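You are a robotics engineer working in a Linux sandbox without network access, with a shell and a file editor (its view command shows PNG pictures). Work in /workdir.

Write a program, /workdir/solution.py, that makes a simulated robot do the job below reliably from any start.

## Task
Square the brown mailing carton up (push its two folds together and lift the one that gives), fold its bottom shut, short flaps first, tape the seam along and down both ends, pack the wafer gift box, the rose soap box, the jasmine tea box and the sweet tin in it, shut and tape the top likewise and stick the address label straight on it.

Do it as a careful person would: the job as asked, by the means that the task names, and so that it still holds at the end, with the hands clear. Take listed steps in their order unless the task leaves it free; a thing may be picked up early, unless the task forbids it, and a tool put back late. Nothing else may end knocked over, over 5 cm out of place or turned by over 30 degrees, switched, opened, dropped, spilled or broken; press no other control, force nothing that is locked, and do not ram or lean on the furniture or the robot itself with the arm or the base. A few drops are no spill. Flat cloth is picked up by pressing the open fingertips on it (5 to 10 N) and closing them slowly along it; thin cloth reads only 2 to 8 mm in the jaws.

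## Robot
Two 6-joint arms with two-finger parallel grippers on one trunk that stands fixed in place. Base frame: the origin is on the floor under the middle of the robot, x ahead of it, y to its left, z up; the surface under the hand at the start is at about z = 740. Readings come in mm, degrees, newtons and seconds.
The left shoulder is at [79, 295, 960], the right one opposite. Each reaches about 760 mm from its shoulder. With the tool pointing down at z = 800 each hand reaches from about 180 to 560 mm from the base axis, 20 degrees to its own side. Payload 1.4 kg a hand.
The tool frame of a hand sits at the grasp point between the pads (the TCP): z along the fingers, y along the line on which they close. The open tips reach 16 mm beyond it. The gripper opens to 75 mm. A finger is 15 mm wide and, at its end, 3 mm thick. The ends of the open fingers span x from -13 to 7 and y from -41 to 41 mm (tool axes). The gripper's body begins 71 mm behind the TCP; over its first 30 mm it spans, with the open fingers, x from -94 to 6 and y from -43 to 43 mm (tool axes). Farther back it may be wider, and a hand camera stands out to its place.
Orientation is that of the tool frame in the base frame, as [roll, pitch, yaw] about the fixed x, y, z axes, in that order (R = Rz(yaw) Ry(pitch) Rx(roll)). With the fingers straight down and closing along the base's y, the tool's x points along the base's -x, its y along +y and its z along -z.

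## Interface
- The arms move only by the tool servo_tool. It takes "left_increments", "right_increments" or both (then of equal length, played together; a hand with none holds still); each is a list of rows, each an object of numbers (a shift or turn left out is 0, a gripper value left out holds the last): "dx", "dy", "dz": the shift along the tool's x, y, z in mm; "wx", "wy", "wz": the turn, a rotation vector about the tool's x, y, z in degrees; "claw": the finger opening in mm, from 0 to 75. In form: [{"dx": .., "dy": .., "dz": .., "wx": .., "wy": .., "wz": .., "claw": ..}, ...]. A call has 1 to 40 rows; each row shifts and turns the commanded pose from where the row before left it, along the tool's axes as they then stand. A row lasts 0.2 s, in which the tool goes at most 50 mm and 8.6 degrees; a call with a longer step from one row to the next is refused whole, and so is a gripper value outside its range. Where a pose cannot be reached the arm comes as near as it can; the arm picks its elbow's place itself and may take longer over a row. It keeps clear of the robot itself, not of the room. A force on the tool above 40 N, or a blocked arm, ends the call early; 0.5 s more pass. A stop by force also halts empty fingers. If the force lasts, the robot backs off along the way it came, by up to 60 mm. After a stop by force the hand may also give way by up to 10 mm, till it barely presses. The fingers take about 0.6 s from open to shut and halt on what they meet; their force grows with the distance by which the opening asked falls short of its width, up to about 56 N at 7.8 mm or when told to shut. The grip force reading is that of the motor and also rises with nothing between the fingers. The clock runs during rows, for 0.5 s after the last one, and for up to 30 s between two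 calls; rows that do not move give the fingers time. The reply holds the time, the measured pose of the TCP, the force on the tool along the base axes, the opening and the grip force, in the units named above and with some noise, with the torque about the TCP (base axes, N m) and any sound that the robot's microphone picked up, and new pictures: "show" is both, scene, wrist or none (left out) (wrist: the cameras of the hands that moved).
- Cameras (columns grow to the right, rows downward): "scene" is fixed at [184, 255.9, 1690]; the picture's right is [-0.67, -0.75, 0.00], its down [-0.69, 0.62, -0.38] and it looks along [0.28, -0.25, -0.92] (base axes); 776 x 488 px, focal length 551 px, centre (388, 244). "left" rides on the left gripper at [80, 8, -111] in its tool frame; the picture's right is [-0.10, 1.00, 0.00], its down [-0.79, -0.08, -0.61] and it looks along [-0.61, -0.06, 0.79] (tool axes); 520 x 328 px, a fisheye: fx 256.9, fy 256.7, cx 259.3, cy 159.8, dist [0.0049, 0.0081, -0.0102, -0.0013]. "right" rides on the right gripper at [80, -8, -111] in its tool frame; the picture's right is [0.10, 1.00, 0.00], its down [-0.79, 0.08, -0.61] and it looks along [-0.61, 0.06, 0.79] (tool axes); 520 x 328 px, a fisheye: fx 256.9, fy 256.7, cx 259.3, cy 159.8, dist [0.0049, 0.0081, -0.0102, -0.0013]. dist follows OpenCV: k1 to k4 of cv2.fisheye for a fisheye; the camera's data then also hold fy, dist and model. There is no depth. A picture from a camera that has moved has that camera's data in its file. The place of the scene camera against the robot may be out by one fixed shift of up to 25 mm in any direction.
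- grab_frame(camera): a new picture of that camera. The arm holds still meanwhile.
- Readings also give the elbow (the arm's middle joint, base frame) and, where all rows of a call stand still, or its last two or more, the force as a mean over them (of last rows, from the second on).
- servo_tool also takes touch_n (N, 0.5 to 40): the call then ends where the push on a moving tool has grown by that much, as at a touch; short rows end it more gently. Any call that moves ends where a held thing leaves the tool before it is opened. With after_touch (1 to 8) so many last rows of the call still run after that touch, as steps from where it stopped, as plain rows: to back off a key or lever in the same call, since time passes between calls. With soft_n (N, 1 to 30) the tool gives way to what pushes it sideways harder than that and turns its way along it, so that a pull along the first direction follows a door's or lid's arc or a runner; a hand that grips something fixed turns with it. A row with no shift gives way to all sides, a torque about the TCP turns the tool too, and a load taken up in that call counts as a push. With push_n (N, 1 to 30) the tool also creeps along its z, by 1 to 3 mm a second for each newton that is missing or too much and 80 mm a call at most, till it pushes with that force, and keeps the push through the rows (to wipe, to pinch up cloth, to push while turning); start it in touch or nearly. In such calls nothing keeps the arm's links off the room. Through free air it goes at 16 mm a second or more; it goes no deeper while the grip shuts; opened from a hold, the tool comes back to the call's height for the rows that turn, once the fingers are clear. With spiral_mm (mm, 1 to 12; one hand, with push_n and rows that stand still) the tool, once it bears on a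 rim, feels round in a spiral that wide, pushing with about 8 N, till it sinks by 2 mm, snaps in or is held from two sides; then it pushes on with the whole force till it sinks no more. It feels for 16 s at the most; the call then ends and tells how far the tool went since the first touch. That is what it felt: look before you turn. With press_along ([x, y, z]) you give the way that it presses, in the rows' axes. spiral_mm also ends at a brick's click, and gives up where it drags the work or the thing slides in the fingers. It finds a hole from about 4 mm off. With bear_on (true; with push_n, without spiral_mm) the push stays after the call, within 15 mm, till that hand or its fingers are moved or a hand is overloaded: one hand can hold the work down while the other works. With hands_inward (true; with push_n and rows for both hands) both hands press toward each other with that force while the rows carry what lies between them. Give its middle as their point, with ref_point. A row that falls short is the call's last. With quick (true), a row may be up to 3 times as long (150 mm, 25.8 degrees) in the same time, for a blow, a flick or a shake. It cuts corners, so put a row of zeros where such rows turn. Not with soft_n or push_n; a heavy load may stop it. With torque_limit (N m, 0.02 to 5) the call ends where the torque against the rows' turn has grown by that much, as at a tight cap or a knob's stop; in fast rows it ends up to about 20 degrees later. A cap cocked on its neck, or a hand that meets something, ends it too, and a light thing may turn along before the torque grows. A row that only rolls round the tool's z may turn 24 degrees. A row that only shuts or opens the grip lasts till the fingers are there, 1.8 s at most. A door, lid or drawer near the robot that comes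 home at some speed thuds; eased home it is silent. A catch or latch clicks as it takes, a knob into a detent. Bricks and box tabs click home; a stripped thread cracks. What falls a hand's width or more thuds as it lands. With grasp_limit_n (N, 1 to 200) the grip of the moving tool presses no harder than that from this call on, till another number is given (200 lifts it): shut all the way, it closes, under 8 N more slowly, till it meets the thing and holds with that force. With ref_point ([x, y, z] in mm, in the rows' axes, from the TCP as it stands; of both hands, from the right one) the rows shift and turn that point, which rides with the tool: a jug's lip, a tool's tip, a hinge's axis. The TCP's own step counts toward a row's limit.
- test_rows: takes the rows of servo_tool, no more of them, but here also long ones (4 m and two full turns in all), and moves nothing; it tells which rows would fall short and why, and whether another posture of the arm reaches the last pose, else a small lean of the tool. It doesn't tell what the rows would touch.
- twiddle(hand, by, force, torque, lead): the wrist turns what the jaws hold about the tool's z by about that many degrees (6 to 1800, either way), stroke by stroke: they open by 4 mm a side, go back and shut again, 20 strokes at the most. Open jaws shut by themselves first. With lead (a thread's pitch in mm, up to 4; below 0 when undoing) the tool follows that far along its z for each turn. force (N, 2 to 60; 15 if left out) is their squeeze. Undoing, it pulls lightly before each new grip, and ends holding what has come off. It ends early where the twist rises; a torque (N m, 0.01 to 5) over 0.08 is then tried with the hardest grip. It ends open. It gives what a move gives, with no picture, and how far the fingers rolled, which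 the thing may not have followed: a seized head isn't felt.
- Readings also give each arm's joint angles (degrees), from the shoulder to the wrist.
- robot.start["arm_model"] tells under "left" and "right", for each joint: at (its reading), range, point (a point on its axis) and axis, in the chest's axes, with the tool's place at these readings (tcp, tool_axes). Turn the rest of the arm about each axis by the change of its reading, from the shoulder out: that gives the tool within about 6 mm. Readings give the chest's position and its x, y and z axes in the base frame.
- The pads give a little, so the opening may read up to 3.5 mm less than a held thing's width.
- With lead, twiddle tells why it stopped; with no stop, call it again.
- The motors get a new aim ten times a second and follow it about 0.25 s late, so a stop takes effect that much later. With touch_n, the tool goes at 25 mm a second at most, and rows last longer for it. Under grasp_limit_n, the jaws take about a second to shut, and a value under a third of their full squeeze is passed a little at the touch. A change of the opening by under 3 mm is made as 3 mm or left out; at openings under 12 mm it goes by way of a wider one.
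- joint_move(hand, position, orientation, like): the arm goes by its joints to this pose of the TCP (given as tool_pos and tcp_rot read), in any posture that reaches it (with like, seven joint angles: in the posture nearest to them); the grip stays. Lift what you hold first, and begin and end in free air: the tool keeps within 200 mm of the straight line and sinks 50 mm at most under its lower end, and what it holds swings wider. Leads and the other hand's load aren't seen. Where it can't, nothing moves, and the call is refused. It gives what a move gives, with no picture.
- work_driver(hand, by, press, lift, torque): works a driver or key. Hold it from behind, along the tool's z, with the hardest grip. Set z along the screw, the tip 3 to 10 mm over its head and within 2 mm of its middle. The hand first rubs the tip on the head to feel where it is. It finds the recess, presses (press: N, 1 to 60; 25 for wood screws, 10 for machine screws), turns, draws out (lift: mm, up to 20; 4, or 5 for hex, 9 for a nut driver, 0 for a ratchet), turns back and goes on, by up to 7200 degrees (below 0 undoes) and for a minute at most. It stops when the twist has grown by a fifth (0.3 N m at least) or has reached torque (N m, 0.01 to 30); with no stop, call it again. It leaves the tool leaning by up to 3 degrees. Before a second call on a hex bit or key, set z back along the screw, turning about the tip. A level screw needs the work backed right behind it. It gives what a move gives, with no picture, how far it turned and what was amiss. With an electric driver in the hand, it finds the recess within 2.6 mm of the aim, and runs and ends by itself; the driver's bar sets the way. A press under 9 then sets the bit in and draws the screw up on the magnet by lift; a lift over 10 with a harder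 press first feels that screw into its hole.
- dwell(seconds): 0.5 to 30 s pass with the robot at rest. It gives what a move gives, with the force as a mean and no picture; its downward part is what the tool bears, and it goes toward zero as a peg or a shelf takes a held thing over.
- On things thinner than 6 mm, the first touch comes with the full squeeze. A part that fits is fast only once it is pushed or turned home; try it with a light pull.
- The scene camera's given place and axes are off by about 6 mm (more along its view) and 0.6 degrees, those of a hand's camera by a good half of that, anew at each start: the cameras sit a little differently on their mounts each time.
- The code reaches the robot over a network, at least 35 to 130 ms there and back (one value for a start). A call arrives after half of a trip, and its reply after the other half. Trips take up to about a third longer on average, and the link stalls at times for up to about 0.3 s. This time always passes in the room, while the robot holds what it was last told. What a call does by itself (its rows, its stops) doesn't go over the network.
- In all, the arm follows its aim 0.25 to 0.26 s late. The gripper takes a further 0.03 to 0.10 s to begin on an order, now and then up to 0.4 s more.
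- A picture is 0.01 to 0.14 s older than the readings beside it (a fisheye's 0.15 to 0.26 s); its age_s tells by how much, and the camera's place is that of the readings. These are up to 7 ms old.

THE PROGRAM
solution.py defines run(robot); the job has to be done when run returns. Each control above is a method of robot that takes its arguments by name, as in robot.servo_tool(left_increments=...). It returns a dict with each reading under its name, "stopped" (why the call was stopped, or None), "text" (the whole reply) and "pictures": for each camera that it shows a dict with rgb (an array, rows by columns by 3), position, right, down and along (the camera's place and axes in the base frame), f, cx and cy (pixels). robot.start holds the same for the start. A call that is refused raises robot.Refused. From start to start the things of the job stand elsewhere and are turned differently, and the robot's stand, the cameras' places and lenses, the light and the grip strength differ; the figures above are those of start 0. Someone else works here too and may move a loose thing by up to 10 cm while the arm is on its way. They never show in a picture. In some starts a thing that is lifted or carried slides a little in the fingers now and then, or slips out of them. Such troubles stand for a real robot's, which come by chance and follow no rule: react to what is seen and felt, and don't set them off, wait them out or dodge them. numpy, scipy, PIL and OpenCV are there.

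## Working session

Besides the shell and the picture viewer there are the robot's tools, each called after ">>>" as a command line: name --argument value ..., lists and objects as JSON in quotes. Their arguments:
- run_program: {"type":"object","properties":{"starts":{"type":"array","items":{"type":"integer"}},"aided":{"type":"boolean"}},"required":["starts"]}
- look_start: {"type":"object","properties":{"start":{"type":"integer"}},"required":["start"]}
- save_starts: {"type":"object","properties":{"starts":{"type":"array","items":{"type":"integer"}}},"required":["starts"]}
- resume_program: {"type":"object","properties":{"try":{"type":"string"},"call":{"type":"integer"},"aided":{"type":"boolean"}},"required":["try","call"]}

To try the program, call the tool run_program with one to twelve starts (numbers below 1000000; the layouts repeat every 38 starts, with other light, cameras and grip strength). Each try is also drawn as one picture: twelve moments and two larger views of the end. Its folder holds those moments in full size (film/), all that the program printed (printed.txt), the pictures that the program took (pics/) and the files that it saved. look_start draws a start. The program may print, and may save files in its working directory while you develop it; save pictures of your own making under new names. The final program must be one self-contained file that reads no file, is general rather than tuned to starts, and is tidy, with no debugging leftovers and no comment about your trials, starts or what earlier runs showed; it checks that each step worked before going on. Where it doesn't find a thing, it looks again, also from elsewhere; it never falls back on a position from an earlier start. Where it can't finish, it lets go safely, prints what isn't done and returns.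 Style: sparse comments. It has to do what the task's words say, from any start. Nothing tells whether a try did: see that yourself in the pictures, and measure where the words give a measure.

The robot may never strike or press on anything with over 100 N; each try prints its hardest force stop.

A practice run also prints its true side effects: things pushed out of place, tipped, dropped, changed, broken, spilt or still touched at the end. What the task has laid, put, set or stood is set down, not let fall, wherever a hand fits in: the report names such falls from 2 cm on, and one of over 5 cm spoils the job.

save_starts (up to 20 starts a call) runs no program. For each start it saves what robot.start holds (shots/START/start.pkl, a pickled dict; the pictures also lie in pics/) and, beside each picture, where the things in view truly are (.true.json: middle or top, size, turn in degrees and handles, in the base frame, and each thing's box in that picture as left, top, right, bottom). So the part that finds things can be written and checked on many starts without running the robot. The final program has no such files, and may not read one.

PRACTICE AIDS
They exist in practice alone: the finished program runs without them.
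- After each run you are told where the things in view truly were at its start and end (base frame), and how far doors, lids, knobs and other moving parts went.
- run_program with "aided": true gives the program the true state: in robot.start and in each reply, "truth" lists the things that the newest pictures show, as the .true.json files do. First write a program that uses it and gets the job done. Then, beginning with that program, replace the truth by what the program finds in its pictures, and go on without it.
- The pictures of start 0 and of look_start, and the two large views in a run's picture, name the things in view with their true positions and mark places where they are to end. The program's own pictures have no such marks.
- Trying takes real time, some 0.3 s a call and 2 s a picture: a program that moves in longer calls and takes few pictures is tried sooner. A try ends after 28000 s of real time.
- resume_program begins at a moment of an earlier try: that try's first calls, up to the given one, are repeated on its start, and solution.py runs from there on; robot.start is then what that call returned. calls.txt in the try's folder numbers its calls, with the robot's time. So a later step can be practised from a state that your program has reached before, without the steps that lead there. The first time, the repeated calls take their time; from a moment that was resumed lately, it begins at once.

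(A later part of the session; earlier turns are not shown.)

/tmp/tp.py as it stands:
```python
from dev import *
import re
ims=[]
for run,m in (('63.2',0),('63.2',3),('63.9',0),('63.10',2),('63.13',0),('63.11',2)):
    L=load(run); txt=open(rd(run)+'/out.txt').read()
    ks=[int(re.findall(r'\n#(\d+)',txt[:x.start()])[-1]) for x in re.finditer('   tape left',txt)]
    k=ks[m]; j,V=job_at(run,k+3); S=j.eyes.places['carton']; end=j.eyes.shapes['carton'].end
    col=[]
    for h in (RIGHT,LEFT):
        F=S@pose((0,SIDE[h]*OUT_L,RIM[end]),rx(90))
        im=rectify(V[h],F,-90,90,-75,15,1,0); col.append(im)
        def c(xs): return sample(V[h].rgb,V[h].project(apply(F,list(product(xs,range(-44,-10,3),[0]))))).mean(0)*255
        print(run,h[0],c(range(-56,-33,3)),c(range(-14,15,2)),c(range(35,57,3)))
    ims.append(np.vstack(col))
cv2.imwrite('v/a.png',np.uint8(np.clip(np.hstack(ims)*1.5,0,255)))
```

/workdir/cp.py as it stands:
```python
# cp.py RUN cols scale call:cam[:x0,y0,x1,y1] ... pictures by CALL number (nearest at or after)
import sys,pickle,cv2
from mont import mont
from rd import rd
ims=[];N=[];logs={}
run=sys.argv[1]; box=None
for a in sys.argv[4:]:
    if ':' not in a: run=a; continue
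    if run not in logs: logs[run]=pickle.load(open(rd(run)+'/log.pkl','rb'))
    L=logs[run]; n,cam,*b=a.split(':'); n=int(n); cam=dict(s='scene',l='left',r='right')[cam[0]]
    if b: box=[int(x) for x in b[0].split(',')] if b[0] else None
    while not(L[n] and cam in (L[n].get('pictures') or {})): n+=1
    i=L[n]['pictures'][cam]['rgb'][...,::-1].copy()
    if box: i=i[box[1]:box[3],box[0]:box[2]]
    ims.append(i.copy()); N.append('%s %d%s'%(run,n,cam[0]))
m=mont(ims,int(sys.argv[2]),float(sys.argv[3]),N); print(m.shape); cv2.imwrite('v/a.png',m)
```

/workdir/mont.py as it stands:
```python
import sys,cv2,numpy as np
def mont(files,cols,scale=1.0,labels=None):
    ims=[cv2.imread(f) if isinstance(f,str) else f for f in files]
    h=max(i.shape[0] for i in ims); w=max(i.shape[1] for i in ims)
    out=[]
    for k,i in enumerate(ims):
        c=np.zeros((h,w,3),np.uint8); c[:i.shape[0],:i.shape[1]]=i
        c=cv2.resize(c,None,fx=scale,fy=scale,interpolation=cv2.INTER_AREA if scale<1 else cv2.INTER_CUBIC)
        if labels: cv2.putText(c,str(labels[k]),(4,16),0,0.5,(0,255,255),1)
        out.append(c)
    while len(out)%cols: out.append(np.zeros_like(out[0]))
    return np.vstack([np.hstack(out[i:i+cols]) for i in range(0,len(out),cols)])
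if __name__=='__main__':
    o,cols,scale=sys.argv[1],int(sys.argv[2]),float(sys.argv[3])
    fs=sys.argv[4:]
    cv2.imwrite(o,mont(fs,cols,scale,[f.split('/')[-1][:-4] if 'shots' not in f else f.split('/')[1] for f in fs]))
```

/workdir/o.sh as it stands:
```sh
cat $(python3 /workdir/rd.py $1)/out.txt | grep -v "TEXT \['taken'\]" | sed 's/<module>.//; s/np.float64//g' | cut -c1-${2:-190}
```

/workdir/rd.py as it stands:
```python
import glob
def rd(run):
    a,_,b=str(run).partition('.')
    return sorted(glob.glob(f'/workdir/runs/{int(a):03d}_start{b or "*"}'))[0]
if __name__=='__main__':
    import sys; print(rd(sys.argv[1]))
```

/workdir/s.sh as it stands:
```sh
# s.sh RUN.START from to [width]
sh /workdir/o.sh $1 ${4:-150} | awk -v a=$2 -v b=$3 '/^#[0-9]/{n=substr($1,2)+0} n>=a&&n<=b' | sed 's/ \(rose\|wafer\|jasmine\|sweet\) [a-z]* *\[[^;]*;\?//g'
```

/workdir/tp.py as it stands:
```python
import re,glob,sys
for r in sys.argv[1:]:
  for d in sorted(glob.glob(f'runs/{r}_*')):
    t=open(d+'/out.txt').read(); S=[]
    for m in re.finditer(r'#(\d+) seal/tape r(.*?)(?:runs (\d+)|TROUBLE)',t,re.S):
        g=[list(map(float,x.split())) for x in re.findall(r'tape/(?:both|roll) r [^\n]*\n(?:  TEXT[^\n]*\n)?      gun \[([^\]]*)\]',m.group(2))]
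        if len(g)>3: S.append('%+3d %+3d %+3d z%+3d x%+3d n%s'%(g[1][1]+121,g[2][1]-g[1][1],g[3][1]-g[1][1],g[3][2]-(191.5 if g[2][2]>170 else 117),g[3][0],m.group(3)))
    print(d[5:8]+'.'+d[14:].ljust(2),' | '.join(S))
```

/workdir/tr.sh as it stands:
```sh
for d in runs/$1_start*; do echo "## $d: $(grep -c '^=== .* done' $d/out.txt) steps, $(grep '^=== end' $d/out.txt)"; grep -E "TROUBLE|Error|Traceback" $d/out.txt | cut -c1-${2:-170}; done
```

>>> run_program --starts '[155,117,167,171,184,158,163,176,179,147]' --aided true

```text
start 155: the program ran to its end; ended at 680 s after 410 calls; force stops 0; side effects: none; picture: runs/090_start155/film.png
truly, at the start (base frame, mm): brown mailing carton middle [300.0, -162.0, 742.0], turned -137.0 degrees; wafer gift box middle [483.0, 93.0, 757.0], turned -33.0 degrees; brown mailing carton inside top [270.0, -129.0, 818.0], turned -137.0 degrees; rose soap box middle [651.0, -125.0, 755.0], turned -125.0 degrees; jasmine tea box middle [475.0, -54.0, 759.0], turned 59.0 degrees; sweet tin middle [542.0, -131.0, 757.0], turned 173.0 degrees; address label middle [289.0, 137.0, 815.0], turned -119.0 degrees; brown mailing carton back top flap middle [250.0, -329.0, 751.0], turned to 0.0 degrees (shut 90.0, open 0.0); brown mailing carton front top flap middle [360.0, -227.0, 742.0], turned to 0.0 degrees (shut 90.0, open 0.0); brown mailing carton left top flap middle [380.0, -204.0, 748.0], turned to 0.0 degrees (shut 90.0, open 0.0); brown mailing carton back wall middle [190.0, -263.0, 751.0], turned to 178.0 degrees (shut 90.0, open 0.0); brown mailing carton left wall middle [322.0, -141.0, 748.0], turned to 2.0 degrees (shut 90.0, open 0.0); brown mailing carton back bottom flap middle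 [129.0, -198.0, 751.0], turned to 0.0 degrees (shut 90.0, open 0.0); brown mailing carton front bottom flap middle [240.0, -96.0, 742.0], turned to 0.0 degrees (shut 90.0, open 0.0); brown mailing carton left bottom flap middle [265.0, -79.0, 748.0], turned to 0.0 degrees (shut 90.0, open 0.0); carton leaflet middle [569.0, -411.0, 873.0], turned -116.0 degrees
truly, at the end (base frame, mm): brown mailing carton middle [319.0, -178.0, 866.0], turned -43.0 degrees; wafer gift box middle [479.0, 176.0, 757.0], turned -32.0 degrees; brown mailing carton inside top [372.0, -121.0, 911.0], turned -43.0 degrees; rose soap box middle [651.0, -125.0, 755.0], turned -125.0 degrees; sweet tin middle [231.0, -449.0, 757.0], turned 170.0 degrees; address label middle [289.0, 137.0, 815.0], turned -119.0 degrees; brown mailing carton left bottom flap middle [323.0, -78.0, 913.0], turned to 90.0 degrees (shut 90.0, open 0.0); brown mailing carton right bottom flap middle [425.0, -169.0, 913.0], turned to 90.0 degrees (shut 90.0, open 0.0); brown mailing carton right wall middle [452.0, -197.0, 866.0], turned to 87.4 degrees (shut 90.0, open 0.0); brown mailing carton left wall middle [296.0, -51.0, 866.0], turned to 87.4 degrees (shut 90.0, open 0.0); brown mailing carton front bottom flap middle [345.0, -150.0, 917.0], turned to 90.3 degrees (shut 90.0, open 0.0); brown mailing carton back bottom flap middle [403.0, -98.0, 917.0], turned to 90.3 degrees (shut 90.0, open 0.0); brown mailing carton back wall middle [429.0, -70.0, 866.0], turned to 92.6 degrees (shut 90.0, open 0.0); brown mailing carton right top flap middle [452.0, -197.0, 782.0], turned to -0.0 degrees (shut 90.0, open 0.0); brown mailing carton left top flap middle [297.0, -51.0, 782.0], turned to 1.2 degrees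 (shut 90.0, open 0.0); label feeder middle [312.0, 125.0, 777.0], turned -119.0 degrees
truly, parts that move: brown mailing carton back top flap turns from 90 (shut) to 0 (open) degrees: 0 at the start, -0.1 to 0.9 on the way, 0.3 at the end; brown mailing carton front top flap turns from 90 (shut) to 0 (open) degrees: 0 at the start, 0 to 3.9 on the way, 0.2 at the end; brown mailing carton left top flap turns from 90 (shut) to 0 (open) degrees: 0 at the start, 0 to 5.9 on the way, 1.2 at the end; brown mailing carton back wall turns from 90 (shut) to 0 (open) degrees: 178 at the start, 45 to 178 on the way, 92.6 at the end; brown mailing carton left wall turns from 90 (shut) to 0 (open) degrees: 2 at the start, 2 to 135 on the way, 87.4 at the end; brown mailing carton back bottom flap turns from 90 (shut) to 0 (open) degrees: 0 at the start, -18.1 to 90.3 on the way, 90.3 at the end; brown mailing carton front bottom flap turns from 90 (shut) to 0 (open) degrees: 0 at the start, -0.9 to 90.3 on the way, 90.3 at the end; brown mailing carton left bottom flap turns from 90 (shut) to 0 (open) degrees: 0 at the start, -0.4 to 144.5 on the way, 90 at the end

start 117: the program ran to its end; ended at 1329 s after 825 calls; force stops 0; side effects: none; picture: runs/090_start117/film.png
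truly, at the start (base frame, mm): brown mailing carton middle [300.0, -162.0, 742.0], turned -137.0 degrees; wafer gift box middle [483.0, 93.0, 757.0], turned -33.0 degrees; brown mailing carton inside top [270.0, -129.0, 818.0], turned -137.0 degrees; rose soap box middle [651.0, -125.0, 755.0], turned -125.0 degrees; jasmine tea box middle [475.0, -54.0, 759.0], turned 59.0 degrees; sweet tin middle [542.0, -131.0, 757.0], turned 173.0 degrees; address label middle [289.0, 137.0, 815.0], turned -119.0 degrees; label feeder middle [312.0, 125.0, 777.0], turned -119.0 degrees; brown mailing carton left bottom flap middle [265.0, -79.0, 748.0], turned to 0.0 degrees (shut 90.0, open 0.0); brown mailing carton back top flap middle [250.0, -329.0, 751.0], turned to 0.0 degrees (shut 90.0, open 0.0); brown mailing carton front bottom flap middle [240.0, -96.0, 742.0], turned to 0.0 degrees (shut 90.0, open 0.0); brown mailing carton front top flap middle [360.0, -227.0, 742.0], turned to 0.0 degrees (shut 90.0, open 0.0); brown mailing carton back wall middle [190.0, -263.0, 751.0], turned to 178.0 degrees (shut 90.0, open 0.0); brown mailing carton left top flap middle [380.0, -204.0, 748.0], turned to 0.0 degrees (shut 90.0, open 0.0); brown mailing carton left wall middle [322.0, -141.0, 748.0], turned to 2.0 degrees (shut 90.0, open 0.0); brown mailing carton back bottom flap middle [129.0, -198.0, 751.0], turned to 0.0 degrees (shut 90.0, open 0.0)
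truly, at the end (base frame, mm): brown mailing carton middle [310.0, -157.0, 792.0], turned 117.0 degrees; address label middle [360.0, -129.0, 845.0], turned -152.0 degrees; brown mailing carton left top flap middle [409.0, -182.0, 839.0], turned to 89.9 degrees (shut 90.0, open 0.0); brown mailing carton left wall middle [427.0, -216.0, 792.0], turned to 89.0 degrees (shut 90.0, open 0.0); carton leaflet middle [569.0, -411.0, 873.0], turned -116.0 degrees; red tape gun middle [64.0, -522.0, 769.0], turned -22.0 degrees; brown mailing carton front top flap middle [344.0, -139.0, 843.0], turned to 90.3 degrees (shut 90.0, open 0.0); label feeder middle [312.0, 125.0, 777.0], turned -119.0 degrees; brown mailing carton back top flap middle [412.0, -102.0, 843.0], turned to 90.2 degrees (shut 90.0, open 0.0); brown mailing carton right top flap middle [347.0, -59.0, 839.0], turned to 90.0 degrees (shut 90.0, open 0.0); brown mailing carton back wall middle [446.0, -84.0, 792.0], turned to 91.0 degrees (shut 90.0, open 0.0); brown mailing carton right wall middle [329.0, -25.0, 792.0], turned to 89.0 degrees (shut 90.0, open 0.0)
truly, parts that move: brown mailing carton left bottom flap turns from 90 (shut) to 0 (open) degrees: 0 at the start, -1.2 to 143.8 on the way, 89.9 at the end; brown mailing carton back top flap turns from 90 (shut) to 0 (open) degrees: 0 at the start, -19.4 to 90.3 on the way, 90.2 at the end; brown mailing carton front bottom flap turns from 90 (shut) to 0 (open) degrees: 0 at the start, 0 to 90.3 on the way, 90 at the end; brown mailing carton front top flap turns from 90 (shut) to 0 (open) degrees: 0 at the start, -0.4 to 90.3 on the way, 90.3 at the end; brown mailing carton back wall turns from 90 (shut) to 0 (open) degrees: 178 at the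 start, 45 to 178 on the way, 91 at the end; brown mailing carton left top flap turns from 90 (shut) to 0 (open) degrees: 0 at the start, -1.1 to 134.2 on the way, 89.9 at the end; brown mailing carton left wall turns from 90 (shut) to 0 (open) degrees: 2 at the start, 2 to 135 on the way, 89 at the end; brown mailing carton back bottom flap turns from 90 (shut) to 0 (open) degrees: 0 at the start, -18.2 to 90.4 on the way, 90.2 at the end

start 167: the program ran to its end; ended at 1499 s after 938 calls; force stops 0; side effects: none; picture: runs/090_start167/film.png
truly, at the start (base frame, mm): wafer gift box middle [673.0, 319.0, 757.0], turned -169.0 degrees; brown mailing carton inside top [458.0, 135.0, 818.0], turned -88.0 degrees; rose soap box middle [696.0, 52.0, 755.0], turned 82.0 degrees; jasmine tea box middle [728.0, 166.0, 759.0], turned -26.0 degrees; sweet tin middle [636.0, -153.0, 757.0], turned 18.0 degrees; address label middle [394.0, 349.0, 815.0], turned -59.0 degrees; label feeder middle [416.0, 363.0, 777.0], turned -59.0 degrees; brown mailing carton left bottom flap middle [417.0, 164.0, 748.0], turned to 0.0 degrees (shut 90.0, open 0.0); brown mailing carton back bottom flap middle [419.0, -16.0, 751.0], turned to 0.0 degrees (shut 90.0, open 0.0); brown mailing carton right bottom flap middle [424.0, -46.0, 744.0], turned to -0.0 degrees (shut 90.0, open 0.0); brown mailing carton front bottom flap middle [414.0, 134.0, 742.0], turned to 0.0 degrees (shut 90.0, open 0.0); brown mailing carton left wall middle [502.0, 167.0, 748.0], turned to 2.0 degrees (shut 90.0, open 0.0); brown mailing carton back wall middle [508.0, -13.0, 751.0], turned to 178.0 degrees (shut 90.0, open 0.0); brown mailing carton right wall middle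 [509.0, -43.0, 744.0], turned to 2.0 degrees (shut 90.0, open 0.0); brown mailing carton left top flap middle [587.0, 170.0, 748.0], turned to 0.0 degrees (shut 90.0, open 0.0); brown mailing carton right top flap middle [594.0, -40.0, 744.0], turned to -0.0 degrees (shut 90.0, open 0.0)
truly, at the end (base frame, mm): brown mailing carton middle [374.0, -71.0, 792.0], turned 116.0 degrees; address label middle [421.0, -49.0, 845.0], turned -158.0 degrees; label feeder middle [416.0, 363.0, 777.0], turned -59.0 degrees; brown mailing carton left top flap middle [472.0, -99.0, 839.0], turned to 90.0 degrees (shut 90.0, open 0.0); brown mailing carton left wall middle [489.0, -133.0, 792.0], turned to 88.9 degrees (shut 90.0, open 0.0); brown mailing carton front top flap middle [409.0, -54.0, 843.0], turned to 90.3 degrees (shut 90.0, open 0.0); brown mailing carton right wall middle [397.0, 60.0, 792.0], turned to 88.9 degrees (shut 90.0, open 0.0); brown mailing carton right top flap middle [414.0, 26.0, 839.0], turned to 90.0 degrees (shut 90.0, open 0.0); red tape gun middle [622.0, -289.0, 769.0], turned 14.0 degrees
truly, parts that move: brown mailing carton left bottom flap turns from 90 (shut) to 0 (open) degrees: 0 at the start, 0 to 144.5 on the way, 89.7 at the end; brown mailing carton back bottom flap turns from 90 (shut) to 0 (open) degrees: 0 at the start, -18.5 to 90.3 on the way, 90 at the end; brown mailing carton right bottom flap turns from 90 (shut) to 0 (open) degrees: -0 at the start, -0 to 146.4 on the way, 89.7 at the end; brown mailing carton front bottom flap turns from 90 (shut) to 0 (open) degrees: 0 at the start, 0 to 90.3 on the way, 90.1 at the end; brown mailing carton left wall turns from 90 (shut) to 0 (open) degrees: 2 at the start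, 2 to 135 on the way, 88.9 at the end; brown mailing carton back wall turns from 90 (shut) to 0 (open) degrees: 178 at the start, 45 to 178 on the way, 91.1 at the end; brown mailing carton right wall turns from 90 (shut) to 0 (open) degrees: 2 at the start, 2 to 135 on the way, 88.9 at the end; brown mailing carton left top flap turns from 90 (shut) to 0 (open) degrees: 0 at the start, -0.1 to 134.4 on the way, 90 at the end

start 171: the program ran to its end; ended at 1363 s after 812 calls; force stops 0; side effects: none; picture: runs/090_start171/film.png
truly, at the start (base frame, mm): brown mailing carton middle [372.0, -19.0, 742.0], turned -78.0 degrees; wafer gift box middle [557.0, 242.0, 757.0], turned -109.0 degrees; brown mailing carton inside top [328.0, -29.0, 818.0], turned -78.0 degrees; rose soap box middle [641.0, -75.0, 755.0], turned 91.0 degrees; jasmine tea box middle [625.0, 68.0, 759.0], turned -172.0 degrees; sweet tin middle [599.0, -232.0, 757.0], turned 71.0 degrees; address label middle [388.0, 233.0, 815.0], turned -82.0 degrees; brown mailing carton back bottom flap middle [317.0, -185.0, 751.0], turned to 0.0 degrees (shut 90.0, open 0.0); brown mailing carton back wall middle [404.0, -166.0, 751.0], turned to 178.0 degrees (shut 90.0, open 0.0); brown mailing carton right bottom flap middle [327.0, -213.0, 744.0], turned to -0.0 degrees (shut 90.0, open 0.0); brown mailing carton front bottom flap middle [285.0, -38.0, 742.0], turned to 0.0 degrees (shut 90.0, open 0.0); brown mailing carton left bottom flap middle [283.0, -8.0, 748.0], turned to 0.0 degrees (shut 90.0, open 0.0); brown mailing carton right wall middle [410.0, -196.0, 744.0], turned to 2.0 degrees (shut 90.0, open 0.0); brown mailing carton left wall middle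 [366.0, 10.0, 748.0], turned to 2.0 degrees (shut 90.0, open 0.0); brown mailing carton back top flap middle [491.0, -147.0, 751.0], turned to 0.0 degrees (shut 90.0, open 0.0); brown mailing carton right top flap middle [493.0, -177.0, 744.0], turned to -0.0 degrees (shut 90.0, open 0.0)
truly, at the end (base frame, mm): brown mailing carton middle [341.0, -92.0, 792.0], turned 118.0 degrees; address label middle [383.0, -68.0, 845.0], turned -153.0 degrees; label feeder middle [414.0, 236.0, 777.0], turned -82.0 degrees; red tape gun middle [511.0, -463.0, 769.0], turned 8.0 degrees; brown mailing carton left top flap middle [440.0, -116.0, 839.0], turned to 90.0 degrees (shut 90.0, open 0.0); brown mailing carton left wall middle [459.0, -149.0, 792.0], turned to 89.0 degrees (shut 90.0, open 0.0); brown mailing carton front top flap middle [375.0, -74.0, 843.0], turned to 90.3 degrees (shut 90.0, open 0.0); brown mailing carton right wall middle [359.0, 40.0, 792.0], turned to 89.0 degrees (shut 90.0, open 0.0); brown mailing carton right top flap middle [377.0, 6.0, 839.0], turned to 90.0 degrees (shut 90.0, open 0.0); brown mailing carton back top flap middle [442.0, -36.0, 843.0], turned to 90.2 degrees (shut 90.0, open 0.0)
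truly, parts that move: brown mailing carton back bottom flap turns from 90 (shut) to 0 (open) degrees: 0 at the start, -19 to 90.3 on the way, 90 at the end; brown mailing carton back wall turns from 90 (shut) to 0 (open) degrees: 178 at the start, 45 to 178 on the way, 91 at the end; brown mailing carton right bottom flap turns from 90 (shut) to 0 (open) degrees: -0 at the start, -0 to 146 on the way, 89.7 at the end; brown mailing carton front bottom flap turns from 90 (shut) to 0 (open) degrees: 0 at the start, 0 to 90.3 on the way, 90 at the end; brown mailing carton left bottom flap turns from 90 (shut) to 0 (open) degrees: 0 at the start, -0.1 to 145 on the way, 89.7 at the end; brown mailing carton right wall turns from 90 (shut) to 0 (open) degrees: 2 at the start, 2 to 135 on the way, 89 at the end; brown mailing carton left wall turns from 90 (shut) to 0 (open) degrees: 2 at the start, 2 to 135 on the way, 89 at the end; brown mailing carton back top flap turns from 90 (shut) to 0 (open) degrees: 0 at the start, -18.7 to 90.3 on the way, 90.2 at the end

start 184: the program ran to its end; ended at 1094 s after 660 calls; force stops 0; side effects: none; picture: runs/090_start184/film.png
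truly, at the start (base frame, mm): brown mailing carton middle [395.0, 62.0, 742.0], turned -90.0 degrees; wafer gift box middle [616.0, 277.0, 757.0], turned -63.0 degrees; brown mailing carton inside top [350.0, 62.0, 818.0], turned -90.0 degrees; rose soap box middle [606.0, 22.0, 755.0], turned -172.0 degrees; jasmine tea box middle [590.0, -148.0, 759.0], turned 50.0 degrees; sweet tin middle [579.0, -304.0, 757.0], turned -100.0 degrees; address label middle [353.0, 292.0, 815.0], turned -86.0 degrees; red tape gun middle [431.0, -402.0, 769.0], turned -4.0 degrees; label feeder middle [379.0, 294.0, 777.0], turned -86.0 degrees; brown mailing carton right bottom flap middle [311.0, -118.0, 744.0], turned to -0.0 degrees (shut 90.0, open 0.0); brown mailing carton right wall middle [396.0, -118.0, 744.0], turned to 2.0 degrees (shut 90.0, open 0.0)
truly, at the end (base frame, mm): brown mailing carton middle [338.0, -84.0, 792.0], turned 115.0 degrees; address label middle [390.0, -58.0, 845.0], turned -151.0 degrees; label feeder middle [379.0, 294.0, 777.0], turned -86.0 degrees; red tape gun middle [439.0, -389.0, 769.0], turned -2.0 degrees; brown mailing carton left wall middle [453.0, -146.0, 792.0], turned to 88.9 degrees (shut 90.0, open 0.0); brown mailing carton left top flap middle [436.0, -112.0, 839.0], turned to 90.0 degrees (shut 90.0, open 0.0); brown mailing carton front top flap middle [372.0, -67.0, 843.0], turned to 90.3 degrees (shut 90.0, open 0.0); brown mailing carton right wall middle [361.0, 47.0, 792.0], turned to 88.9 degrees (shut 90.0, open 0.0); brown mailing carton right top flap middle [378.0, 13.0, 839.0], turned to 90.0 degrees (shut 90.0, open 0.0); brown mailing carton back top flap middle [441.0, -32.0, 843.0], turned to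 90.2 degrees (shut 90.0, open 0.0)
truly, parts that move: brown mailing carton right bottom flap turns from 90 (shut) to 0 (open) degrees: -0 at the start, -0.1 to 146.7 on the way, 89.7 at the end; brown mailing carton right wall turns from 90 (shut) to 0 (open) degrees: 2 at the start, 2 to 135 on the way, 88.9 at the end; brown mailing carton back bottom flap turns from 90 (shut) to 0 (open) degrees: 0 at the start, -19.8 to 90.3 on the way, 90.2 at the end; brown mailing carton left bottom flap turns from 90 (shut) to 0 (open) degrees: 0 at the start, -0.1 to 144.3 on the way, 89.7 at the end; brown mailing carton front bottom flap turns from 90 (shut) to 0 (open) degrees: 0 at the start, 0 to 90.3 on the way, 90 at the end; brown mailing carton back wall turns from 90 (shut) to 0 (open) degrees: 178 at the start, 45 to 178 on the way, 91.1 at the end; brown mailing carton left wall turns from 90 (shut) to 0 (open) degrees: 2 at the start, 2 to 135 on the way, 88.9 at the end; brown mailing carton left top flap turns from 90 (shut) to 0 (open) degrees: 0 at the start, -0.7 to 134.3 on the way, 90 at the end

start 158: the program ran to its end; ended at 1233 s after 716 calls; force stops 0; side effects: none; picture: runs/090_start158/film.png
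truly, at the start (base frame, mm): wafer gift box middle [629.0, 241.0, 757.0], turned 99.0 degrees; brown mailing carton inside top [413.0, 38.0, 818.0], turned -99.0 degrees; rose soap box middle [648.0, -42.0, 755.0], turned 106.0 degrees; jasmine tea box middle [652.0, 75.0, 759.0], turned -7.0 degrees; sweet tin middle [621.0, -165.0, 757.0], turned -126.0 degrees; address label middle [407.0, 268.0, 815.0], turned -96.0 degrees; label feeder middle [433.0, 266.0, 777.0], turned -96.0 degrees; brown mailing carton left bottom flap middle [378.0, 74.0, 748.0], turned to 0.0 degrees (shut 90.0, open 0.0); brown mailing carton front bottom flap middle [369.0, 45.0, 742.0], turned to 0.0 degrees (shut 90.0, open 0.0); red tape gun middle [514.0, -357.0, 769.0], turned 20.0 degrees; brown mailing carton left wall middle [461.0, 61.0, 748.0], turned to 2.0 degrees (shut 90.0, open 0.0); brown mailing carton right bottom flap middle [344.0, -133.0, 744.0], turned to -0.0 degrees (shut 90.0, open 0.0); brown mailing carton back bottom flap middle [345.0, -103.0, 751.0], turned to 0.0 degrees (shut 90.0, open 0.0); brown mailing carton left top flap middle [545.0, 47.0, 748.0], turned to 0.0 degrees (shut 90.0, open 0.0); brown mailing carton right wall middle [428.0, -147.0, 744.0], turned to 2.0 degrees (shut 90.0, open 0.0); brown mailing carton front top flap middle [544.0, 17.0, 742.0], turned to 0.0 degrees (shut 90.0, open 0.0)
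truly, at the end (base frame, mm): brown mailing carton middle [344.0, -81.0, 792.0], turned 116.0 degrees; address label middle [395.0, -53.0, 845.0], turned -153.0 degrees; label feeder middle [433.0, 266.0, 777.0], turned -96.0 degrees; red tape gun middle [513.0, -350.0, 769.0], turned 24.0 degrees; brown mailing carton left top flap middle [442.0, -108.0, 839.0], turned to 90.0 degrees (shut 90.0, open 0.0); brown mailing carton left wall middle [459.0, -143.0, 792.0], turned to 88.9 degrees (shut 90.0, open 0.0); brown mailing carton front top flap middle [378.0, -64.0, 843.0], turned to 90.3 degrees (shut 90.0, open 0.0); brown mailing carton right wall middle [366.0, 50.0, 792.0], turned to 88.9 degrees (shut 90.0, open 0.0); brown mailing carton back top flap middle [447.0, -28.0, 843.0], turned to 90.2 degrees (shut 90.0, open 0.0); brown mailing carton right top flap middle [383.0, 16.0, 839.0], turned to 90.0 degrees (shut 90.0, open 0.0)
truly, parts that move: brown mailing carton left bottom flap turns from 90 (shut) to 0 (open) degrees: 0 at the start, -0.5 to 144.2 on the way, 89.7 at the end; brown mailing carton front bottom flap turns from 90 (shut) to 0 (open) degrees: 0 at the start, -1.2 to 90.3 on the way, 90 at the end; brown mailing carton left wall turns from 90 (shut) to 0 (open) degrees: 2 at the start, 2 to 135 on the way, 88.9 at the end; brown mailing carton right bottom flap turns from 90 (shut) to 0 (open) degrees: -0 at the start, -1 to 146.2 on the way, 89.8 at the end; brown mailing carton back bottom flap turns from 90 (shut) to 0 (open) degrees: 0 at the start, -18.8 to 90.3 on the way, 90 at the end; brown mailing carton left top flap turns from 90 (shut) to 0 (open) degrees: 0 at the start, -1.5 to 134.3 on the way, 90 at the end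; brown mailing carton right wall turns from 90 (shut) to 0 (open) degrees: 2 at the start, 2 to 135 on the way, 88.9 at the end; brown mailing carton front top flap turns from 90 (shut) to 0 (open) degrees: 0 at the start, 0 to 90.3 on the way, 90.3 at the end

start 163: the program ran to its end; ended at 1152 s after 677 calls; force stops 0; side effects: none; picture: runs/090_start163/film.png
truly, at the start (base frame, mm): brown mailing carton middle [390.0, 81.0, 742.0], turned -64.0 degrees; wafer gift box middle [513.0, 354.0, 757.0], turned 68.0 degrees; brown mailing carton inside top [349.0, 62.0, 818.0], turned -64.0 degrees; rose soap box middle [645.0, 24.0, 755.0], turned -120.0 degrees; jasmine tea box middle [643.0, 231.0, 759.0], turned 45.0 degrees; sweet tin middle [659.0, -108.0, 757.0], turned 121.0 degrees; address label middle [347.0, 282.0, 815.0], turned -82.0 degrees; label feeder middle [373.0, 286.0, 777.0], turned -82.0 degrees; red tape gun middle [472.0, -353.0, 769.0], turned 17.0 degrees; brown mailing carton left wall middle [377.0, 108.0, 748.0], turned to 2.0 degrees (shut 90.0, open 0.0); brown mailing carton left bottom flap middle [300.0, 71.0, 748.0], turned to 0.0 degrees (shut 90.0, open 0.0); brown mailing carton left top flap middle [453.0, 145.0, 748.0], turned to 0.0 degrees (shut 90.0, open 0.0); brown mailing carton front bottom flap middle [309.0, 43.0, 742.0], turned to 0.0 degrees (shut 90.0, open 0.0); brown mailing carton front top flap middle [470.0, 119.0, 742.0], turned to 0.0 degrees (shut 90.0, open 0.0); brown mailing carton right bottom flap middle [390.0, -118.0, 744.0], turned to -0.0 degrees (shut 90.0, open 0.0); brown mailing carton back bottom flap middle [374.0, -93.0, 751.0], turned to 0.0 degrees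 (shut 90.0, open 0.0)
truly, at the end (base frame, mm): brown mailing carton middle [340.0, -88.0, 792.0], turned 117.0 degrees; address label middle [389.0, -63.0, 845.0], turned -152.0 degrees; label feeder middle [373.0, 286.0, 777.0], turned -82.0 degrees; red tape gun middle [472.0, -354.0, 769.0], turned 15.0 degrees; brown mailing carton left top flap middle [438.0, -114.0, 839.0], turned to 90.0 degrees (shut 90.0, open 0.0); brown mailing carton left wall middle [456.0, -148.0, 792.0], turned to 88.9 degrees (shut 90.0, open 0.0); brown mailing carton front top flap middle [374.0, -71.0, 843.0], turned to 90.3 degrees (shut 90.0, open 0.0); brown mailing carton right wall middle [361.0, 44.0, 792.0], turned to 88.9 degrees (shut 90.0, open 0.0); brown mailing carton back top flap middle [442.0, -34.0, 843.0], turned to 90.2 degrees (shut 90.0, open 0.0); brown mailing carton right top flap middle [378.0, 10.0, 839.0], turned to 90.0 degrees (shut 90.0, open 0.0)
truly, parts that move: brown mailing carton left wall turns from 90 (shut) to 0 (open) degrees: 2 at the start, 2 to 135 on the way, 88.9 at the end; brown mailing carton left bottom flap turns from 90 (shut) to 0 (open) degrees: 0 at the start, -0.2 to 144.2 on the way, 89.8 at the end; brown mailing carton left top flap turns from 90 (shut) to 0 (open) degrees: 0 at the start, -0.4 to 134.3 on the way, 90 at the end; brown mailing carton front bottom flap turns from 90 (shut) to 0 (open) degrees: 0 at the start, -0.1 to 90.3 on the way, 90 at the end; brown mailing carton front top flap turns from 90 (shut) to 0 (open) degrees: 0 at the start, 0 to 90.3 on the way, 90.3 at the end; brown mailing carton right bottom flap turns from 90 (shut) to 0 (open) degrees: -0 at the start, -0.2 to 146.3 on the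 way, 89.9 at the end; brown mailing carton back bottom flap turns from 90 (shut) to 0 (open) degrees: 0 at the start, -19.3 to 90.3 on the way, 90 at the end; brown mailing carton back wall turns from 90 (shut) to 0 (open) degrees: 178 at the start, 45 to 178 on the way, 91.1 at the end

start 176: the program ran to its end; ended at 1158 s after 677 calls; force stops 0; side effects: none; picture: runs/090_start176/film.png
truly, at the start (base frame, mm): brown mailing carton middle [431.0, -58.0, 742.0], turned -80.0 degrees; wafer gift box middle [622.0, 361.0, 757.0], turned 139.0 degrees; brown mailing carton inside top [387.0, -66.0, 818.0], turned -80.0 degrees; rose soap box middle [607.0, -6.0, 755.0], turned -51.0 degrees; jasmine tea box middle [347.0, 155.0, 759.0], turned 176.0 degrees; sweet tin middle [642.0, -119.0, 757.0], turned -24.0 degrees; address label middle [283.0, 281.0, 815.0], turned -88.0 degrees; label feeder middle [309.0, 282.0, 777.0], turned -88.0 degrees; red tape gun middle [406.0, -394.0, 769.0], turned 11.0 degrees; brown mailing carton left wall middle [426.0, -28.0, 748.0], turned to 2.0 degrees (shut 90.0, open 0.0); brown mailing carton left bottom flap middle [342.0, -43.0, 748.0], turned to 0.0 degrees (shut 90.0, open 0.0); brown mailing carton left top flap middle [509.0, -13.0, 748.0], turned to 0.0 degrees (shut 90.0, open 0.0); brown mailing carton front bottom flap middle [343.0, -73.0, 742.0], turned to 0.0 degrees (shut 90.0, open 0.0); brown mailing carton back bottom flap middle [369.0, -221.0, 751.0], turned to 0.0 degrees (shut 90.0, open 0.0); brown mailing carton front top flap middle [518.0, -42.0, 742.0], turned to 0.0 degrees (shut 90.0, open 0.0); brown mailing carton back wall middle [457.0, -205.0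, 751.0], turned to 178.0 degrees (shut 90.0, open 0.0)
truly, at the end (base frame, mm): brown mailing carton middle [341.0, -79.0, 792.0], turned 115.0 degrees; address label middle [393.0, -52.0, 845.0], turned -151.0 degrees; label feeder middle [309.0, 282.0, 777.0], turned -88.0 degrees; red tape gun middle [402.0, -382.0, 769.0], turned 5.0 degrees; brown mailing carton left wall middle [456.0, -142.0, 792.0], turned to 88.9 degrees (shut 90.0, open 0.0); brown mailing carton left top flap middle [439.0, -108.0, 839.0], turned to 90.0 degrees (shut 90.0, open 0.0); brown mailing carton front top flap middle [376.0, -63.0, 843.0], turned to 90.3 degrees (shut 90.0, open 0.0); brown mailing carton right wall middle [364.0, 51.0, 792.0], turned to 88.9 degrees (shut 90.0, open 0.0); brown mailing carton back top flap middle [445.0, -28.0, 843.0], turned to 90.2 degrees (shut 90.0, open 0.0); brown mailing carton right top flap middle [381.0, 17.0, 839.0], turned to 90.0 degrees (shut 90.0, open 0.0)
truly, parts that move: brown mailing carton left wall turns from 90 (shut) to 0 (open) degrees: 2 at the start, 2 to 135 on the way, 88.9 at the end; brown mailing carton left bottom flap turns from 90 (shut) to 0 (open) degrees: 0 at the start, 0 to 144.4 on the way, 89.8 at the end; brown mailing carton left top flap turns from 90 (shut) to 0 (open) degrees: 0 at the start, -0.6 to 134.3 on the way, 90 at the end; brown mailing carton front bottom flap turns from 90 (shut) to 0 (open) degrees: 0 at the start, 0 to 90.3 on the way, 90 at the end; brown mailing carton back bottom flap turns from 90 (shut) to 0 (open) degrees: 0 at the start, -18.4 to 90.3 on the way, 90.1 at the end; brown mailing carton front top flap turns from 90 (shut) to 0 (open) degrees: 0 at the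 start, 0 to 90.3 on the way, 90.3 at the end; brown mailing carton back wall turns from 90 (shut) to 0 (open) degrees: 178 at the start, 45 to 178 on the way, 91.1 at the end; brown mailing carton back top flap turns from 90 (shut) to 0 (open) degrees: 0 at the start, -18 to 90.3 on the way, 90.2 at the end

start 179: the program ran to its end; ended at 1080 s after 637 calls; force stops 0; side effects: none; picture: runs/090_start179/film.png
truly, at the start (base frame, mm): wafer gift box middle [608.0, 229.0, 757.0], turned 62.0 degrees; brown mailing carton inside top [349.0, -114.0, 818.0], turned -87.0 degrees; rose soap box middle [608.0, -177.0, 755.0], turned 175.0 degrees; jasmine tea box middle [591.0, -55.0, 759.0], turned -50.0 degrees; sweet tin middle [630.0, -274.0, 757.0], turned 178.0 degrees; address label middle [343.0, 267.0, 815.0], turned -98.0 degrees; brown mailing carton back bottom flap middle [312.0, -266.0, 751.0], turned to 0.0 degrees (shut 90.0, open 0.0); brown mailing carton back wall middle [401.0, -262.0, 751.0], turned to 178.0 degrees (shut 90.0, open 0.0); brown mailing carton front bottom flap middle [305.0, -117.0, 742.0], turned to 0.0 degrees (shut 90.0, open 0.0); brown mailing carton left bottom flap middle [307.0, -86.0, 748.0], turned to 0.0 degrees (shut 90.0, open 0.0); brown mailing carton left wall middle [392.0, -82.0, 748.0], turned to 2.0 degrees (shut 90.0, open 0.0); brown mailing carton back top flap middle [489.0, -258.0, 751.0], turned to 0.0 degrees (shut 90.0, open 0.0); brown mailing carton front top flap middle [482.0, -108.0, 742.0], turned to 0.0 degrees (shut 90.0, open 0.0); brown mailing carton left top flap middle [477.0, -78.0, 748.0], turned to 0.0 degrees (shut 90.0, open 0.0); label feeder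 middle [368.0, 263.0, 777.0], turned -98.0 degrees; red tape gun middle [457.0, -464.0, 769.0], turned 11.0 degrees
truly, at the end (base frame, mm): brown mailing carton middle [338.0, -90.0, 792.0], turned 116.0 degrees; address label middle [387.0, -64.0, 845.0], turned -152.0 degrees; label feeder middle [368.0, 263.0, 777.0], turned -98.0 degrees; red tape gun middle [440.0, -461.0, 769.0], turned 7.0 degrees; brown mailing carton left top flap middle [436.0, -117.0, 839.0], turned to 90.0 degrees (shut 90.0, open 0.0); brown mailing carton left wall middle [454.0, -151.0, 792.0], turned to 88.9 degrees (shut 90.0, open 0.0); brown mailing carton front top flap middle [372.0, -73.0, 843.0], turned to 90.3 degrees (shut 90.0, open 0.0); yellow t-shirt middle [580.0, 628.0, 762.0], its own corners (two of the hem, then the upper outer ends) [[530.0, 605.0, 743.0], [584.0, 634.0, 742.0], [613.0, 566.0, 741.0], [537.0, 743.0, 741.0]], the middle of its top edge [626.0, 663.0, 742.0], 22% lying open; brown mailing carton right wall middle [360.0, 41.0, 792.0], turned to 88.9 degrees (shut 90.0, open 0.0); brown mailing carton back top flap middle [441.0, -37.0, 843.0], turned to 90.2 degrees (shut 90.0, open 0.0); brown mailing carton right top flap middle [377.0, 7.0, 839.0], turned to 90.0 degrees (shut 90.0, open 0.0)
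truly, parts that move: brown mailing carton back bottom flap turns from 90 (shut) to 0 (open) degrees: 0 at the start, -20 to 90.3 on the way, 90 at the end; brown mailing carton back wall turns from 90 (shut) to 0 (open) degrees: 178 at the start, 45 to 178 on the way, 91.1 at the end; brown mailing carton front bottom flap turns from 90 (shut) to 0 (open) degrees: 0 at the start, -1.8 to 90.3 on the way, 90 at the end; brown mailing carton left bottom flap turns from 90 (shut) to 0 (open) degrees: 0 at the start, -0.3 to 144.7 on the way, 89.7 at the end; brown mailing carton left wall turns from 90 (shut) to 0 (open) degrees: 2 at the start, 2 to 135 on the way, 88.9 at the end; brown mailing carton back top flap turns from 90 (shut) to 0 (open) degrees: 0 at the start, -19 to 90.3 on the way, 90.2 at the end; brown mailing carton front top flap turns from 90 (shut) to 0 (open) degrees: 0 at the start, 0 to 90.3 on the way, 90.3 at the end; brown mailing carton left top flap turns from 90 (shut) to 0 (open) degrees: 0 at the start, -0.6 to 134.4 on the way, 90 at the end

start 147: the program ran to its end; ended at 1203 s after 715 calls; force stops 0; side effects: none; picture: runs/090_start147/film.png
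truly, at the start (base frame, mm): brown mailing carton middle [503.0, -38.0, 742.0], turned -100.0 degrees; wafer gift box middle [750.0, 189.0, 757.0], turned 110.0 degrees; brown mailing carton inside top [459.0, -30.0, 818.0], turned -100.0 degrees; rose soap box middle [678.0, -165.0, 755.0], turned 23.0 degrees; jasmine tea box middle [728.0, -65.0, 759.0], turned -146.0 degrees; sweet tin middle [681.0, -258.0, 757.0], turned 57.0 degrees; address label middle [476.0, 225.0, 815.0], turned -100.0 degrees; red tape gun middle [449.0, -446.0, 769.0], turned 0.0 degrees; label feeder middle [502.0, 221.0, 777.0], turned -100.0 degrees; brown mailing carton right bottom flap middle [389.0, -201.0, 744.0], turned to -0.0 degrees (shut 90.0, open 0.0); brown mailing carton right wall middle [473.0, -216.0, 744.0], turned to 2.0 degrees (shut 90.0, open 0.0); brown mailing carton back bottom flap middle [391.0, -171.0, 751.0], turned to 0.0 degrees (shut 90.0, open 0.0); brown mailing carton back wall middle [478.0, -186.0, 751.0], turned to 178.0 degrees (shut 90.0, open 0.0)
truly, at the end (base frame, mm): brown mailing carton middle [362.0, -86.0, 792.0], turned 117.0 degrees; address label middle [399.0, -58.0, 845.0], turned -152.0 degrees; red tape gun middle [443.0, -461.0, 769.0], turned -1.0 degrees; label feeder middle [502.0, 221.0, 777.0], turned -100.0 degrees; brown mailing carton left top flap middle [460.0, -111.0, 839.0], turned to 90.0 degrees (shut 90.0, open 0.0); brown mailing carton left wall middle [479.0, -144.0, 792.0], turned to 88.9 degrees (shut 90.0, open 0.0); brown mailing carton front top flap middle [395.0, -69.0, 843.0], turned to 90.3 degrees (shut 90.0, open 0.0); brown mailing carton right wall middle [380.0, 45.0, 792.0], turned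 to 88.9 degrees (shut 90.0, open 0.0); brown mailing carton right top flap middle [398.0, 12.0, 839.0], turned to 90.0 degrees (shut 90.0, open 0.0); brown mailing carton back top flap middle [463.0, -31.0, 843.0], turned to 90.2 degrees (shut 90.0, open 0.0)
truly, parts that move: brown mailing carton right bottom flap turns from 90 (shut) to 0 (open) degrees: -0 at the start, -0 to 146 on the way, 89.7 at the end; brown mailing carton right wall turns from 90 (shut) to 0 (open) degrees: 2 at the start, 2 to 135 on the way, 88.9 at the end; brown mailing carton back bottom flap turns from 90 (shut) to 0 (open) degrees: 0 at the start, -15.3 to 90.3 on the way, 90.1 at the end; brown mailing carton back wall turns from 90 (shut) to 0 (open) degrees: 178 at the start, 45 to 178 on the way, 91.1 at the end; brown mailing carton front bottom flap turns from 90 (shut) to 0 (open) degrees: 0 at the start, 0 to 90.3 on the way, 90 at the end; brown mailing carton left bottom flap turns from 90 (shut) to 0 (open) degrees: 0 at the start, -0.2 to 143.5 on the way, 89.7 at the end; brown mailing carton left wall turns from 90 (shut) to 0 (open) degrees: 2 at the start, 2 to 135 on the way, 88.9 at the end; brown mailing carton back top flap turns from 90 (shut) to 0 (open) degrees: 0 at the start, -9 to 90.3 on the way, 90.2 at the end
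```

```bash
cd /workdir; sh tr.sh 090 150; python3 tp.py 090 | tail -12; sh o.sh 090.155 170 | grep -E "^   (gun|sweet|jasm)|shift|TROUBLE|=== |pick/grip" | tail -60
```

```text
## runs/090_start117: 16 steps, === end at call 825
=== TROUBLE in square_up: the carton did not give [] at call 99
## runs/090_start147: 16 steps, === end at call 715
## runs/090_start155: 4 steps, === end at call 410 (no readings)
=== TROUBLE in stand_up: the carton is not where it was [confirm] at call 161 (no readings)
=== TROUBLE in seal: the carton is not where it was [fold_short/confirm] at call 185 (no readings)
=== TROUBLE in seal: the carton is not where it was [turn/carry/confirm] at call 214 (no readings)
=== TROUBLE in seal: the carton is not where it was [fold_long/confirm] at call 278 (no readings)
=== TROUBLE in seal: the carton is not where it was [turn/carry/confirm] at call 352 (no readings)
=== TROUBLE in seal: the carton is not where it was [turn/carry/confirm] at call 377 (no readings)
=== TROUBLE in seal: the carton is not where it was [turn/carry/confirm] at call 410 (no readings)
## runs/090_start158: 16 steps, === end at call 716
=== TROUBLE in seal: the gun slipped out of the fingers [bring/put/travel] at call 94
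## runs/090_start163: 16 steps, === end at call 677
## runs/090_start167: 16 steps, === end at call 938
=== TROUBLE in seal: the gun slipped out of the fingers [tape/travel] at call 225
=== TROUBLE in seal: a pose was out of reach [bring/put/grip] at call 256
## runs/090_start171: 16 steps, === end at call 812
=== TROUBLE in seal: the carton is not where it was [fold_long/confirm] at call 89 (no readings)
## runs/090_start176: 16 steps, === end at call 677
=== TROUBLE in seal: the carton is not where it was [tape/confirm] at call 145 (no readings)
## runs/090_start179: 16 steps, === end at call 637
## runs/090_start184: 16 steps, === end at call 660
090.117  +7 +24 +25 z -4 x -9 n4 |  +9 +21 +21 z -6 x-14 n4 |  +6 +21 +23 z -5 x-12 n4 | +14 +21 +23 z -6 x-13 n5
090.147 +12 +26 +26 z -3 x -3 n4 | +12 +24 +23 z -3 x -6 n4 | +13 +25 +23 z -2 x -3 n4 | +10 +26 +24 z -2 x -7 n4
090.155 +15 +22 +25 z -4 x -6 n4
090.158  +4 +22 +24 z -3 x -5 n4 | +11 +25 +23 z -2 x -3 n4 |  +7 +21 +22 z -1 x -4 n4 |  +6 +21 +23 z -2 x -6 n4
090.163  +6 +22 +20 z +0 x -3 n4 |  +6 +21 +19 z -2 x -7 n4 |  +9 +23 +24 z -1 x +1 n4 |  +8 +24 +22 z +0 x +0 n4
090.167  +9 +22 +24 z -1 x -2 n4 |  +3 +20 +24 z -2 x -4 n4 | +13 +23 +24 z +0 x -1 n5 |  +8 +22 +24 z -1 x -7 n4
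090.171 +10 +19 +22 z +6 x +2 n4 |  +3 +20 +22 z -1 x -2 n4 |  +8 +20 +23 z +1 x +1 n0 |  +8 +19 +23 z +0 x -3 n4 |  +7 +21 +21 z +0 x -4 n4
090.176  +9 +22 +23 z -3 x -3 n4 |  +9 +25 +23 z -4 x -5 n4 |  +6 +23 +24 z -2 x -2 n4 |  +6 +23 +22 z -2 x -6 n4
090.179 +20 +23 +24 z -3 x -4 n5 |  +6 +24 +23 z -2 x -3 n4 |  +6 +23 +26 z -2 x -3 n4 |  +6 +24 +25 z -2 x -4 n4
090.184 +12 +22 +24 z -3 x -5 n4 |  +8 +24 +21 z -3 x -7 n4 | +15 +25 +24 z -2 x -3 n5 | +11 +25 +23 z -3 x -6 n4
   sweet tin [(26, 0.93, 47, 0)] [ 547 -129] -1 []
#96 pick/grip r t 143.3 [ 541 -130  774] e [-5 -1 -2] F [0.3 0.1 0.2] op 51.0
   sweet tin [(45, 0.75, 86, 0)] [ 236 -452] -1 []
=== 1 make_room [] done at call 139 (no readings)
=== 2 square_up [] round at call 155
=== 2 square_up [] done at call 155
=== TROUBLE in stand_up: the carton is not where it was [confirm] at call 161 (no readings)
=== 3 stand_up ['bottom'] round at call 167
=== 3 stand_up ['bottom'] round at call 178
=== 3 stand_up ['bottom'] done at call 182 (no readings)
=== TROUBLE in seal: the carton is not where it was [fold_short/confirm] at call 185 (no readings)
=== 4 seal ['bottom'] round at call 193
=== 4 seal ['bottom'] round at call 206
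   gun [(21, 0.15, 10, 0), (12, 0.08, 12, 0), (10, 0.04, 7, 0)] [ 187 -386] 133 []
   jasmine tea box [(77, 0.82, 82, 0)] [ 337 -481] 59 []
   sweet tin [(36, 0.95, 54, 0)] [ 231 -446] -1 []
=== TROUBLE in seal: the carton is not where it was [turn/carry/confirm] at call 214 (no readings)
=== 4 seal ['bottom'] round at call 222
   gun [(20, 0.14, 8, 0), (3, 0.09, 3, 0), (3, 0.02, 10, 0)] [ 188 -384] 136 []
   jasmine tea box [(79, 0.84, 80, 0)] [ 338 -482] 58 []
   sweet tin [(35, 0.92, 54, 0)] [ 231 -445] -1 []
   gun [(10, 0.04, 8, 0), (4, 0.05, 5, 0), (3, 0.04, 11, 0)] [ 228 -338] -75 []
   gun [(10, 0.04, 8, 0), (4, 0.05, 5, 0), (3, 0.04, 11, 0)] [ 228 -338] -75 []
   gun [(18, 0.29, 21, 0), (19, 0.21, 31, 0), (17, 0.17, 30, 0)] [111  54] 37 []
   gun [(19, 0.21, 9, 0), (14, 0.13, 11, 0), (19, 0.1, 7, 0)] [ 179 -394] 133 []
   gun [(13, 0.11, 11, 0), (8, 0.13, 14, 0), (15, 0.09, 6, 0)] [ 172 -381] -13 []
   gun [(8, 0.12, 11, 0), (4, 0.1, 1, 0), (8, 0.06, 14, 0)] [ 102 -580] 98 []
   gun [(15, 0.36, 18, 0), (16, 0.16, 20, 0), (14, 0.13, 16, 0)] [116  43] 40 []
   gun [(17, 0.36, 11, 0), (16, 0.33, 13, 0), (10, 0.13, 11, 0)] [ 101 -627] 11 []
   gun [(17, 0.22, 21, 0), (18, 0.2, 27, 0), (20, 0.17, 38, 0)] [104 145] 9 []
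   gun [(89, 0.75, 20, 0)] [  73 -524] -22 []
   shift gun right  cost 0.8 [  73 -524] -22 -> [ 275 -315] 142 z [-0.4  0.  -0.9]
   gun [(59, 0.52, 10, 0), (58, 0.51, 10, 0), (10, 0.05, 13, 0)] [  72 -527] -22 []
#263 pick/grip r t 422.0 [  22 -530  777] e [-6  2  7] F [0.1 0.9 0.7] op 21.9
   gun [(86, 0.63, 38, 0), (84, 0.61, 38, 0), (83, 0.61, 38, 0)] [ 266 -313] 141 []
=== TROUBLE in seal: the carton is not where it was [fold_long/confirm] at call 278 (no readings)
=== 4 seal ['bottom'] round at call 284
   gun [(147, 0.86, 40, 0)] [ 263 -311] 142 []
   jasmine tea box [(62, 0.78, 49, 0)] [ 338 -482] 59 []
   sweet tin [(23, 0.88, 37, 0)] [ 231 -444] -1 []
   gun [(146, 0.85, 40, 0)] [ 263 -311] 142 []
   shifted -2.668909426545156
   gun [(71, 0.53, 46, 0), (71, 0.53, 46, 0), (44, 0.44, 44, 0)] [ 268 -315] 141 []
#320 pick/grip r t 523.0 [ 313 -330  772] e [-9  1  2] F [-0.3 -0.1  1.3] op 21.9
=== 4 seal ['bottom'] round at call 345
   gun [(143, 0.83, 34, 0)] [ 264 -313] 141 []
   jasmine tea box [(59, 0.76, 47, 0)] [ 337 -482] 58 []
   sweet tin [(23, 0.88, 37, 0)] [ 231 -446] -1 []
=== TROUBLE in seal: the carton is not where it was [turn/carry/confirm] at call 352 (no readings)
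=== 4 seal ['bottom'] round at call 360
   gun [(139, 0.84, 29, 0)] [ 264 -313] 141 []
   jasmine tea box [(57, 0.7, 46, 0)] [ 337 -482] 59 []
   sweet tin [(23, 0.92, 38, 0)] [ 231 -445] -1 []
=== TROUBLE in seal: the carton is not where it was [turn/carry/confirm] at call 377 (no readings)
=== 4 seal ['bottom'] round at call 385
   gun [(112, 0.84, 35, 0)] [ 264 -312] 141 []
   jasmine tea box [(49, 0.82, 48, 0)] [ 338 -481] 59 []
   sweet tin [(17, 0.63, 38, 0), (16, 0.56, 38, 0), (16, 0.56, 38, 0)] [ 233 -441] -1 []
=== TROUBLE in seal: the carton is not where it was [turn/carry/confirm] at call 410 (no readings)
=== end at call 410 (no readings)
```

```bash
cd /workdir && for s in 155 117 171 176 167; do echo $s $(grep "moved?" runs/090_start$s/out.txt | awk '{print $2}'); done; sh s.sh 090.171 80 96 900 | grep -oE "(inside)[^;]*;" | uniq;  sh s.sh 090.176 120 152 900 | grep -oE "(inside)[^;]*;" | uniq; python3 cp.py 90.155 3 0.6 161:scene 214:scene 352:scene 2>&1 | tail -1; cp v/a.png v/b.png; python3 cp.py 90.171 3 0.6 89:scene; cp v/a.png v/c.png;  python3 cp.py 90.176 3 0.6 145:scene 151:scene; python3 -c "
import cv2,numpy as np
b,c,a=[cv2.imread('v/%s.png'%n) for n in 'bca']
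w=b.shape[1]//3
cv2.imwrite('v/a.png',np.vstack([b[:,:3*w],np.hstack([c[:,:w],a[:,:2*w]])]))"
```

```text
155 1789 1841 2364 2095 1430 1450 1173 1916 1120 1926 1936 1546 1789 1842
117 -947 -8 -111 -37 -622 -492 -1014 -246 -58 -160 -227 -228 -235 -930 -85 -181 -240 -371 -45 -113 -375 -521 -977 -141 -288 -114 -527
171 0 283 1616 1745 986 609 296 306 239 0 520 80 41 486 28 50 205 251 0 367 216 470 264 267 158 622 0
176 -1659 -1378 -2877 1078 -2161 -1750 -1371 -1850 -2235 -1571 -1155 -972 -1793 -1822 -1646 -1112 -992 -746 -2176 -1858 -1714 -1806 -1730 -1834 -2007 -1236
167 -305 -1179 -550 -226 -684 -383 -516 -724 -564 -695 -271 -943 -595 -778 -798 -518 -971 -884 -1050 -268 -512 -758 -522 -679 -312 -762 0
inside [407 -52 911] -71.0 ;
inside [400 -46 911] -72.0 ;
inside [401 -45 911] -72.0 ;
inside [396 -31 911] -71.0 ;
(293, 1398, 3)
(293, 1398, 3)
(293, 1398, 3)
```

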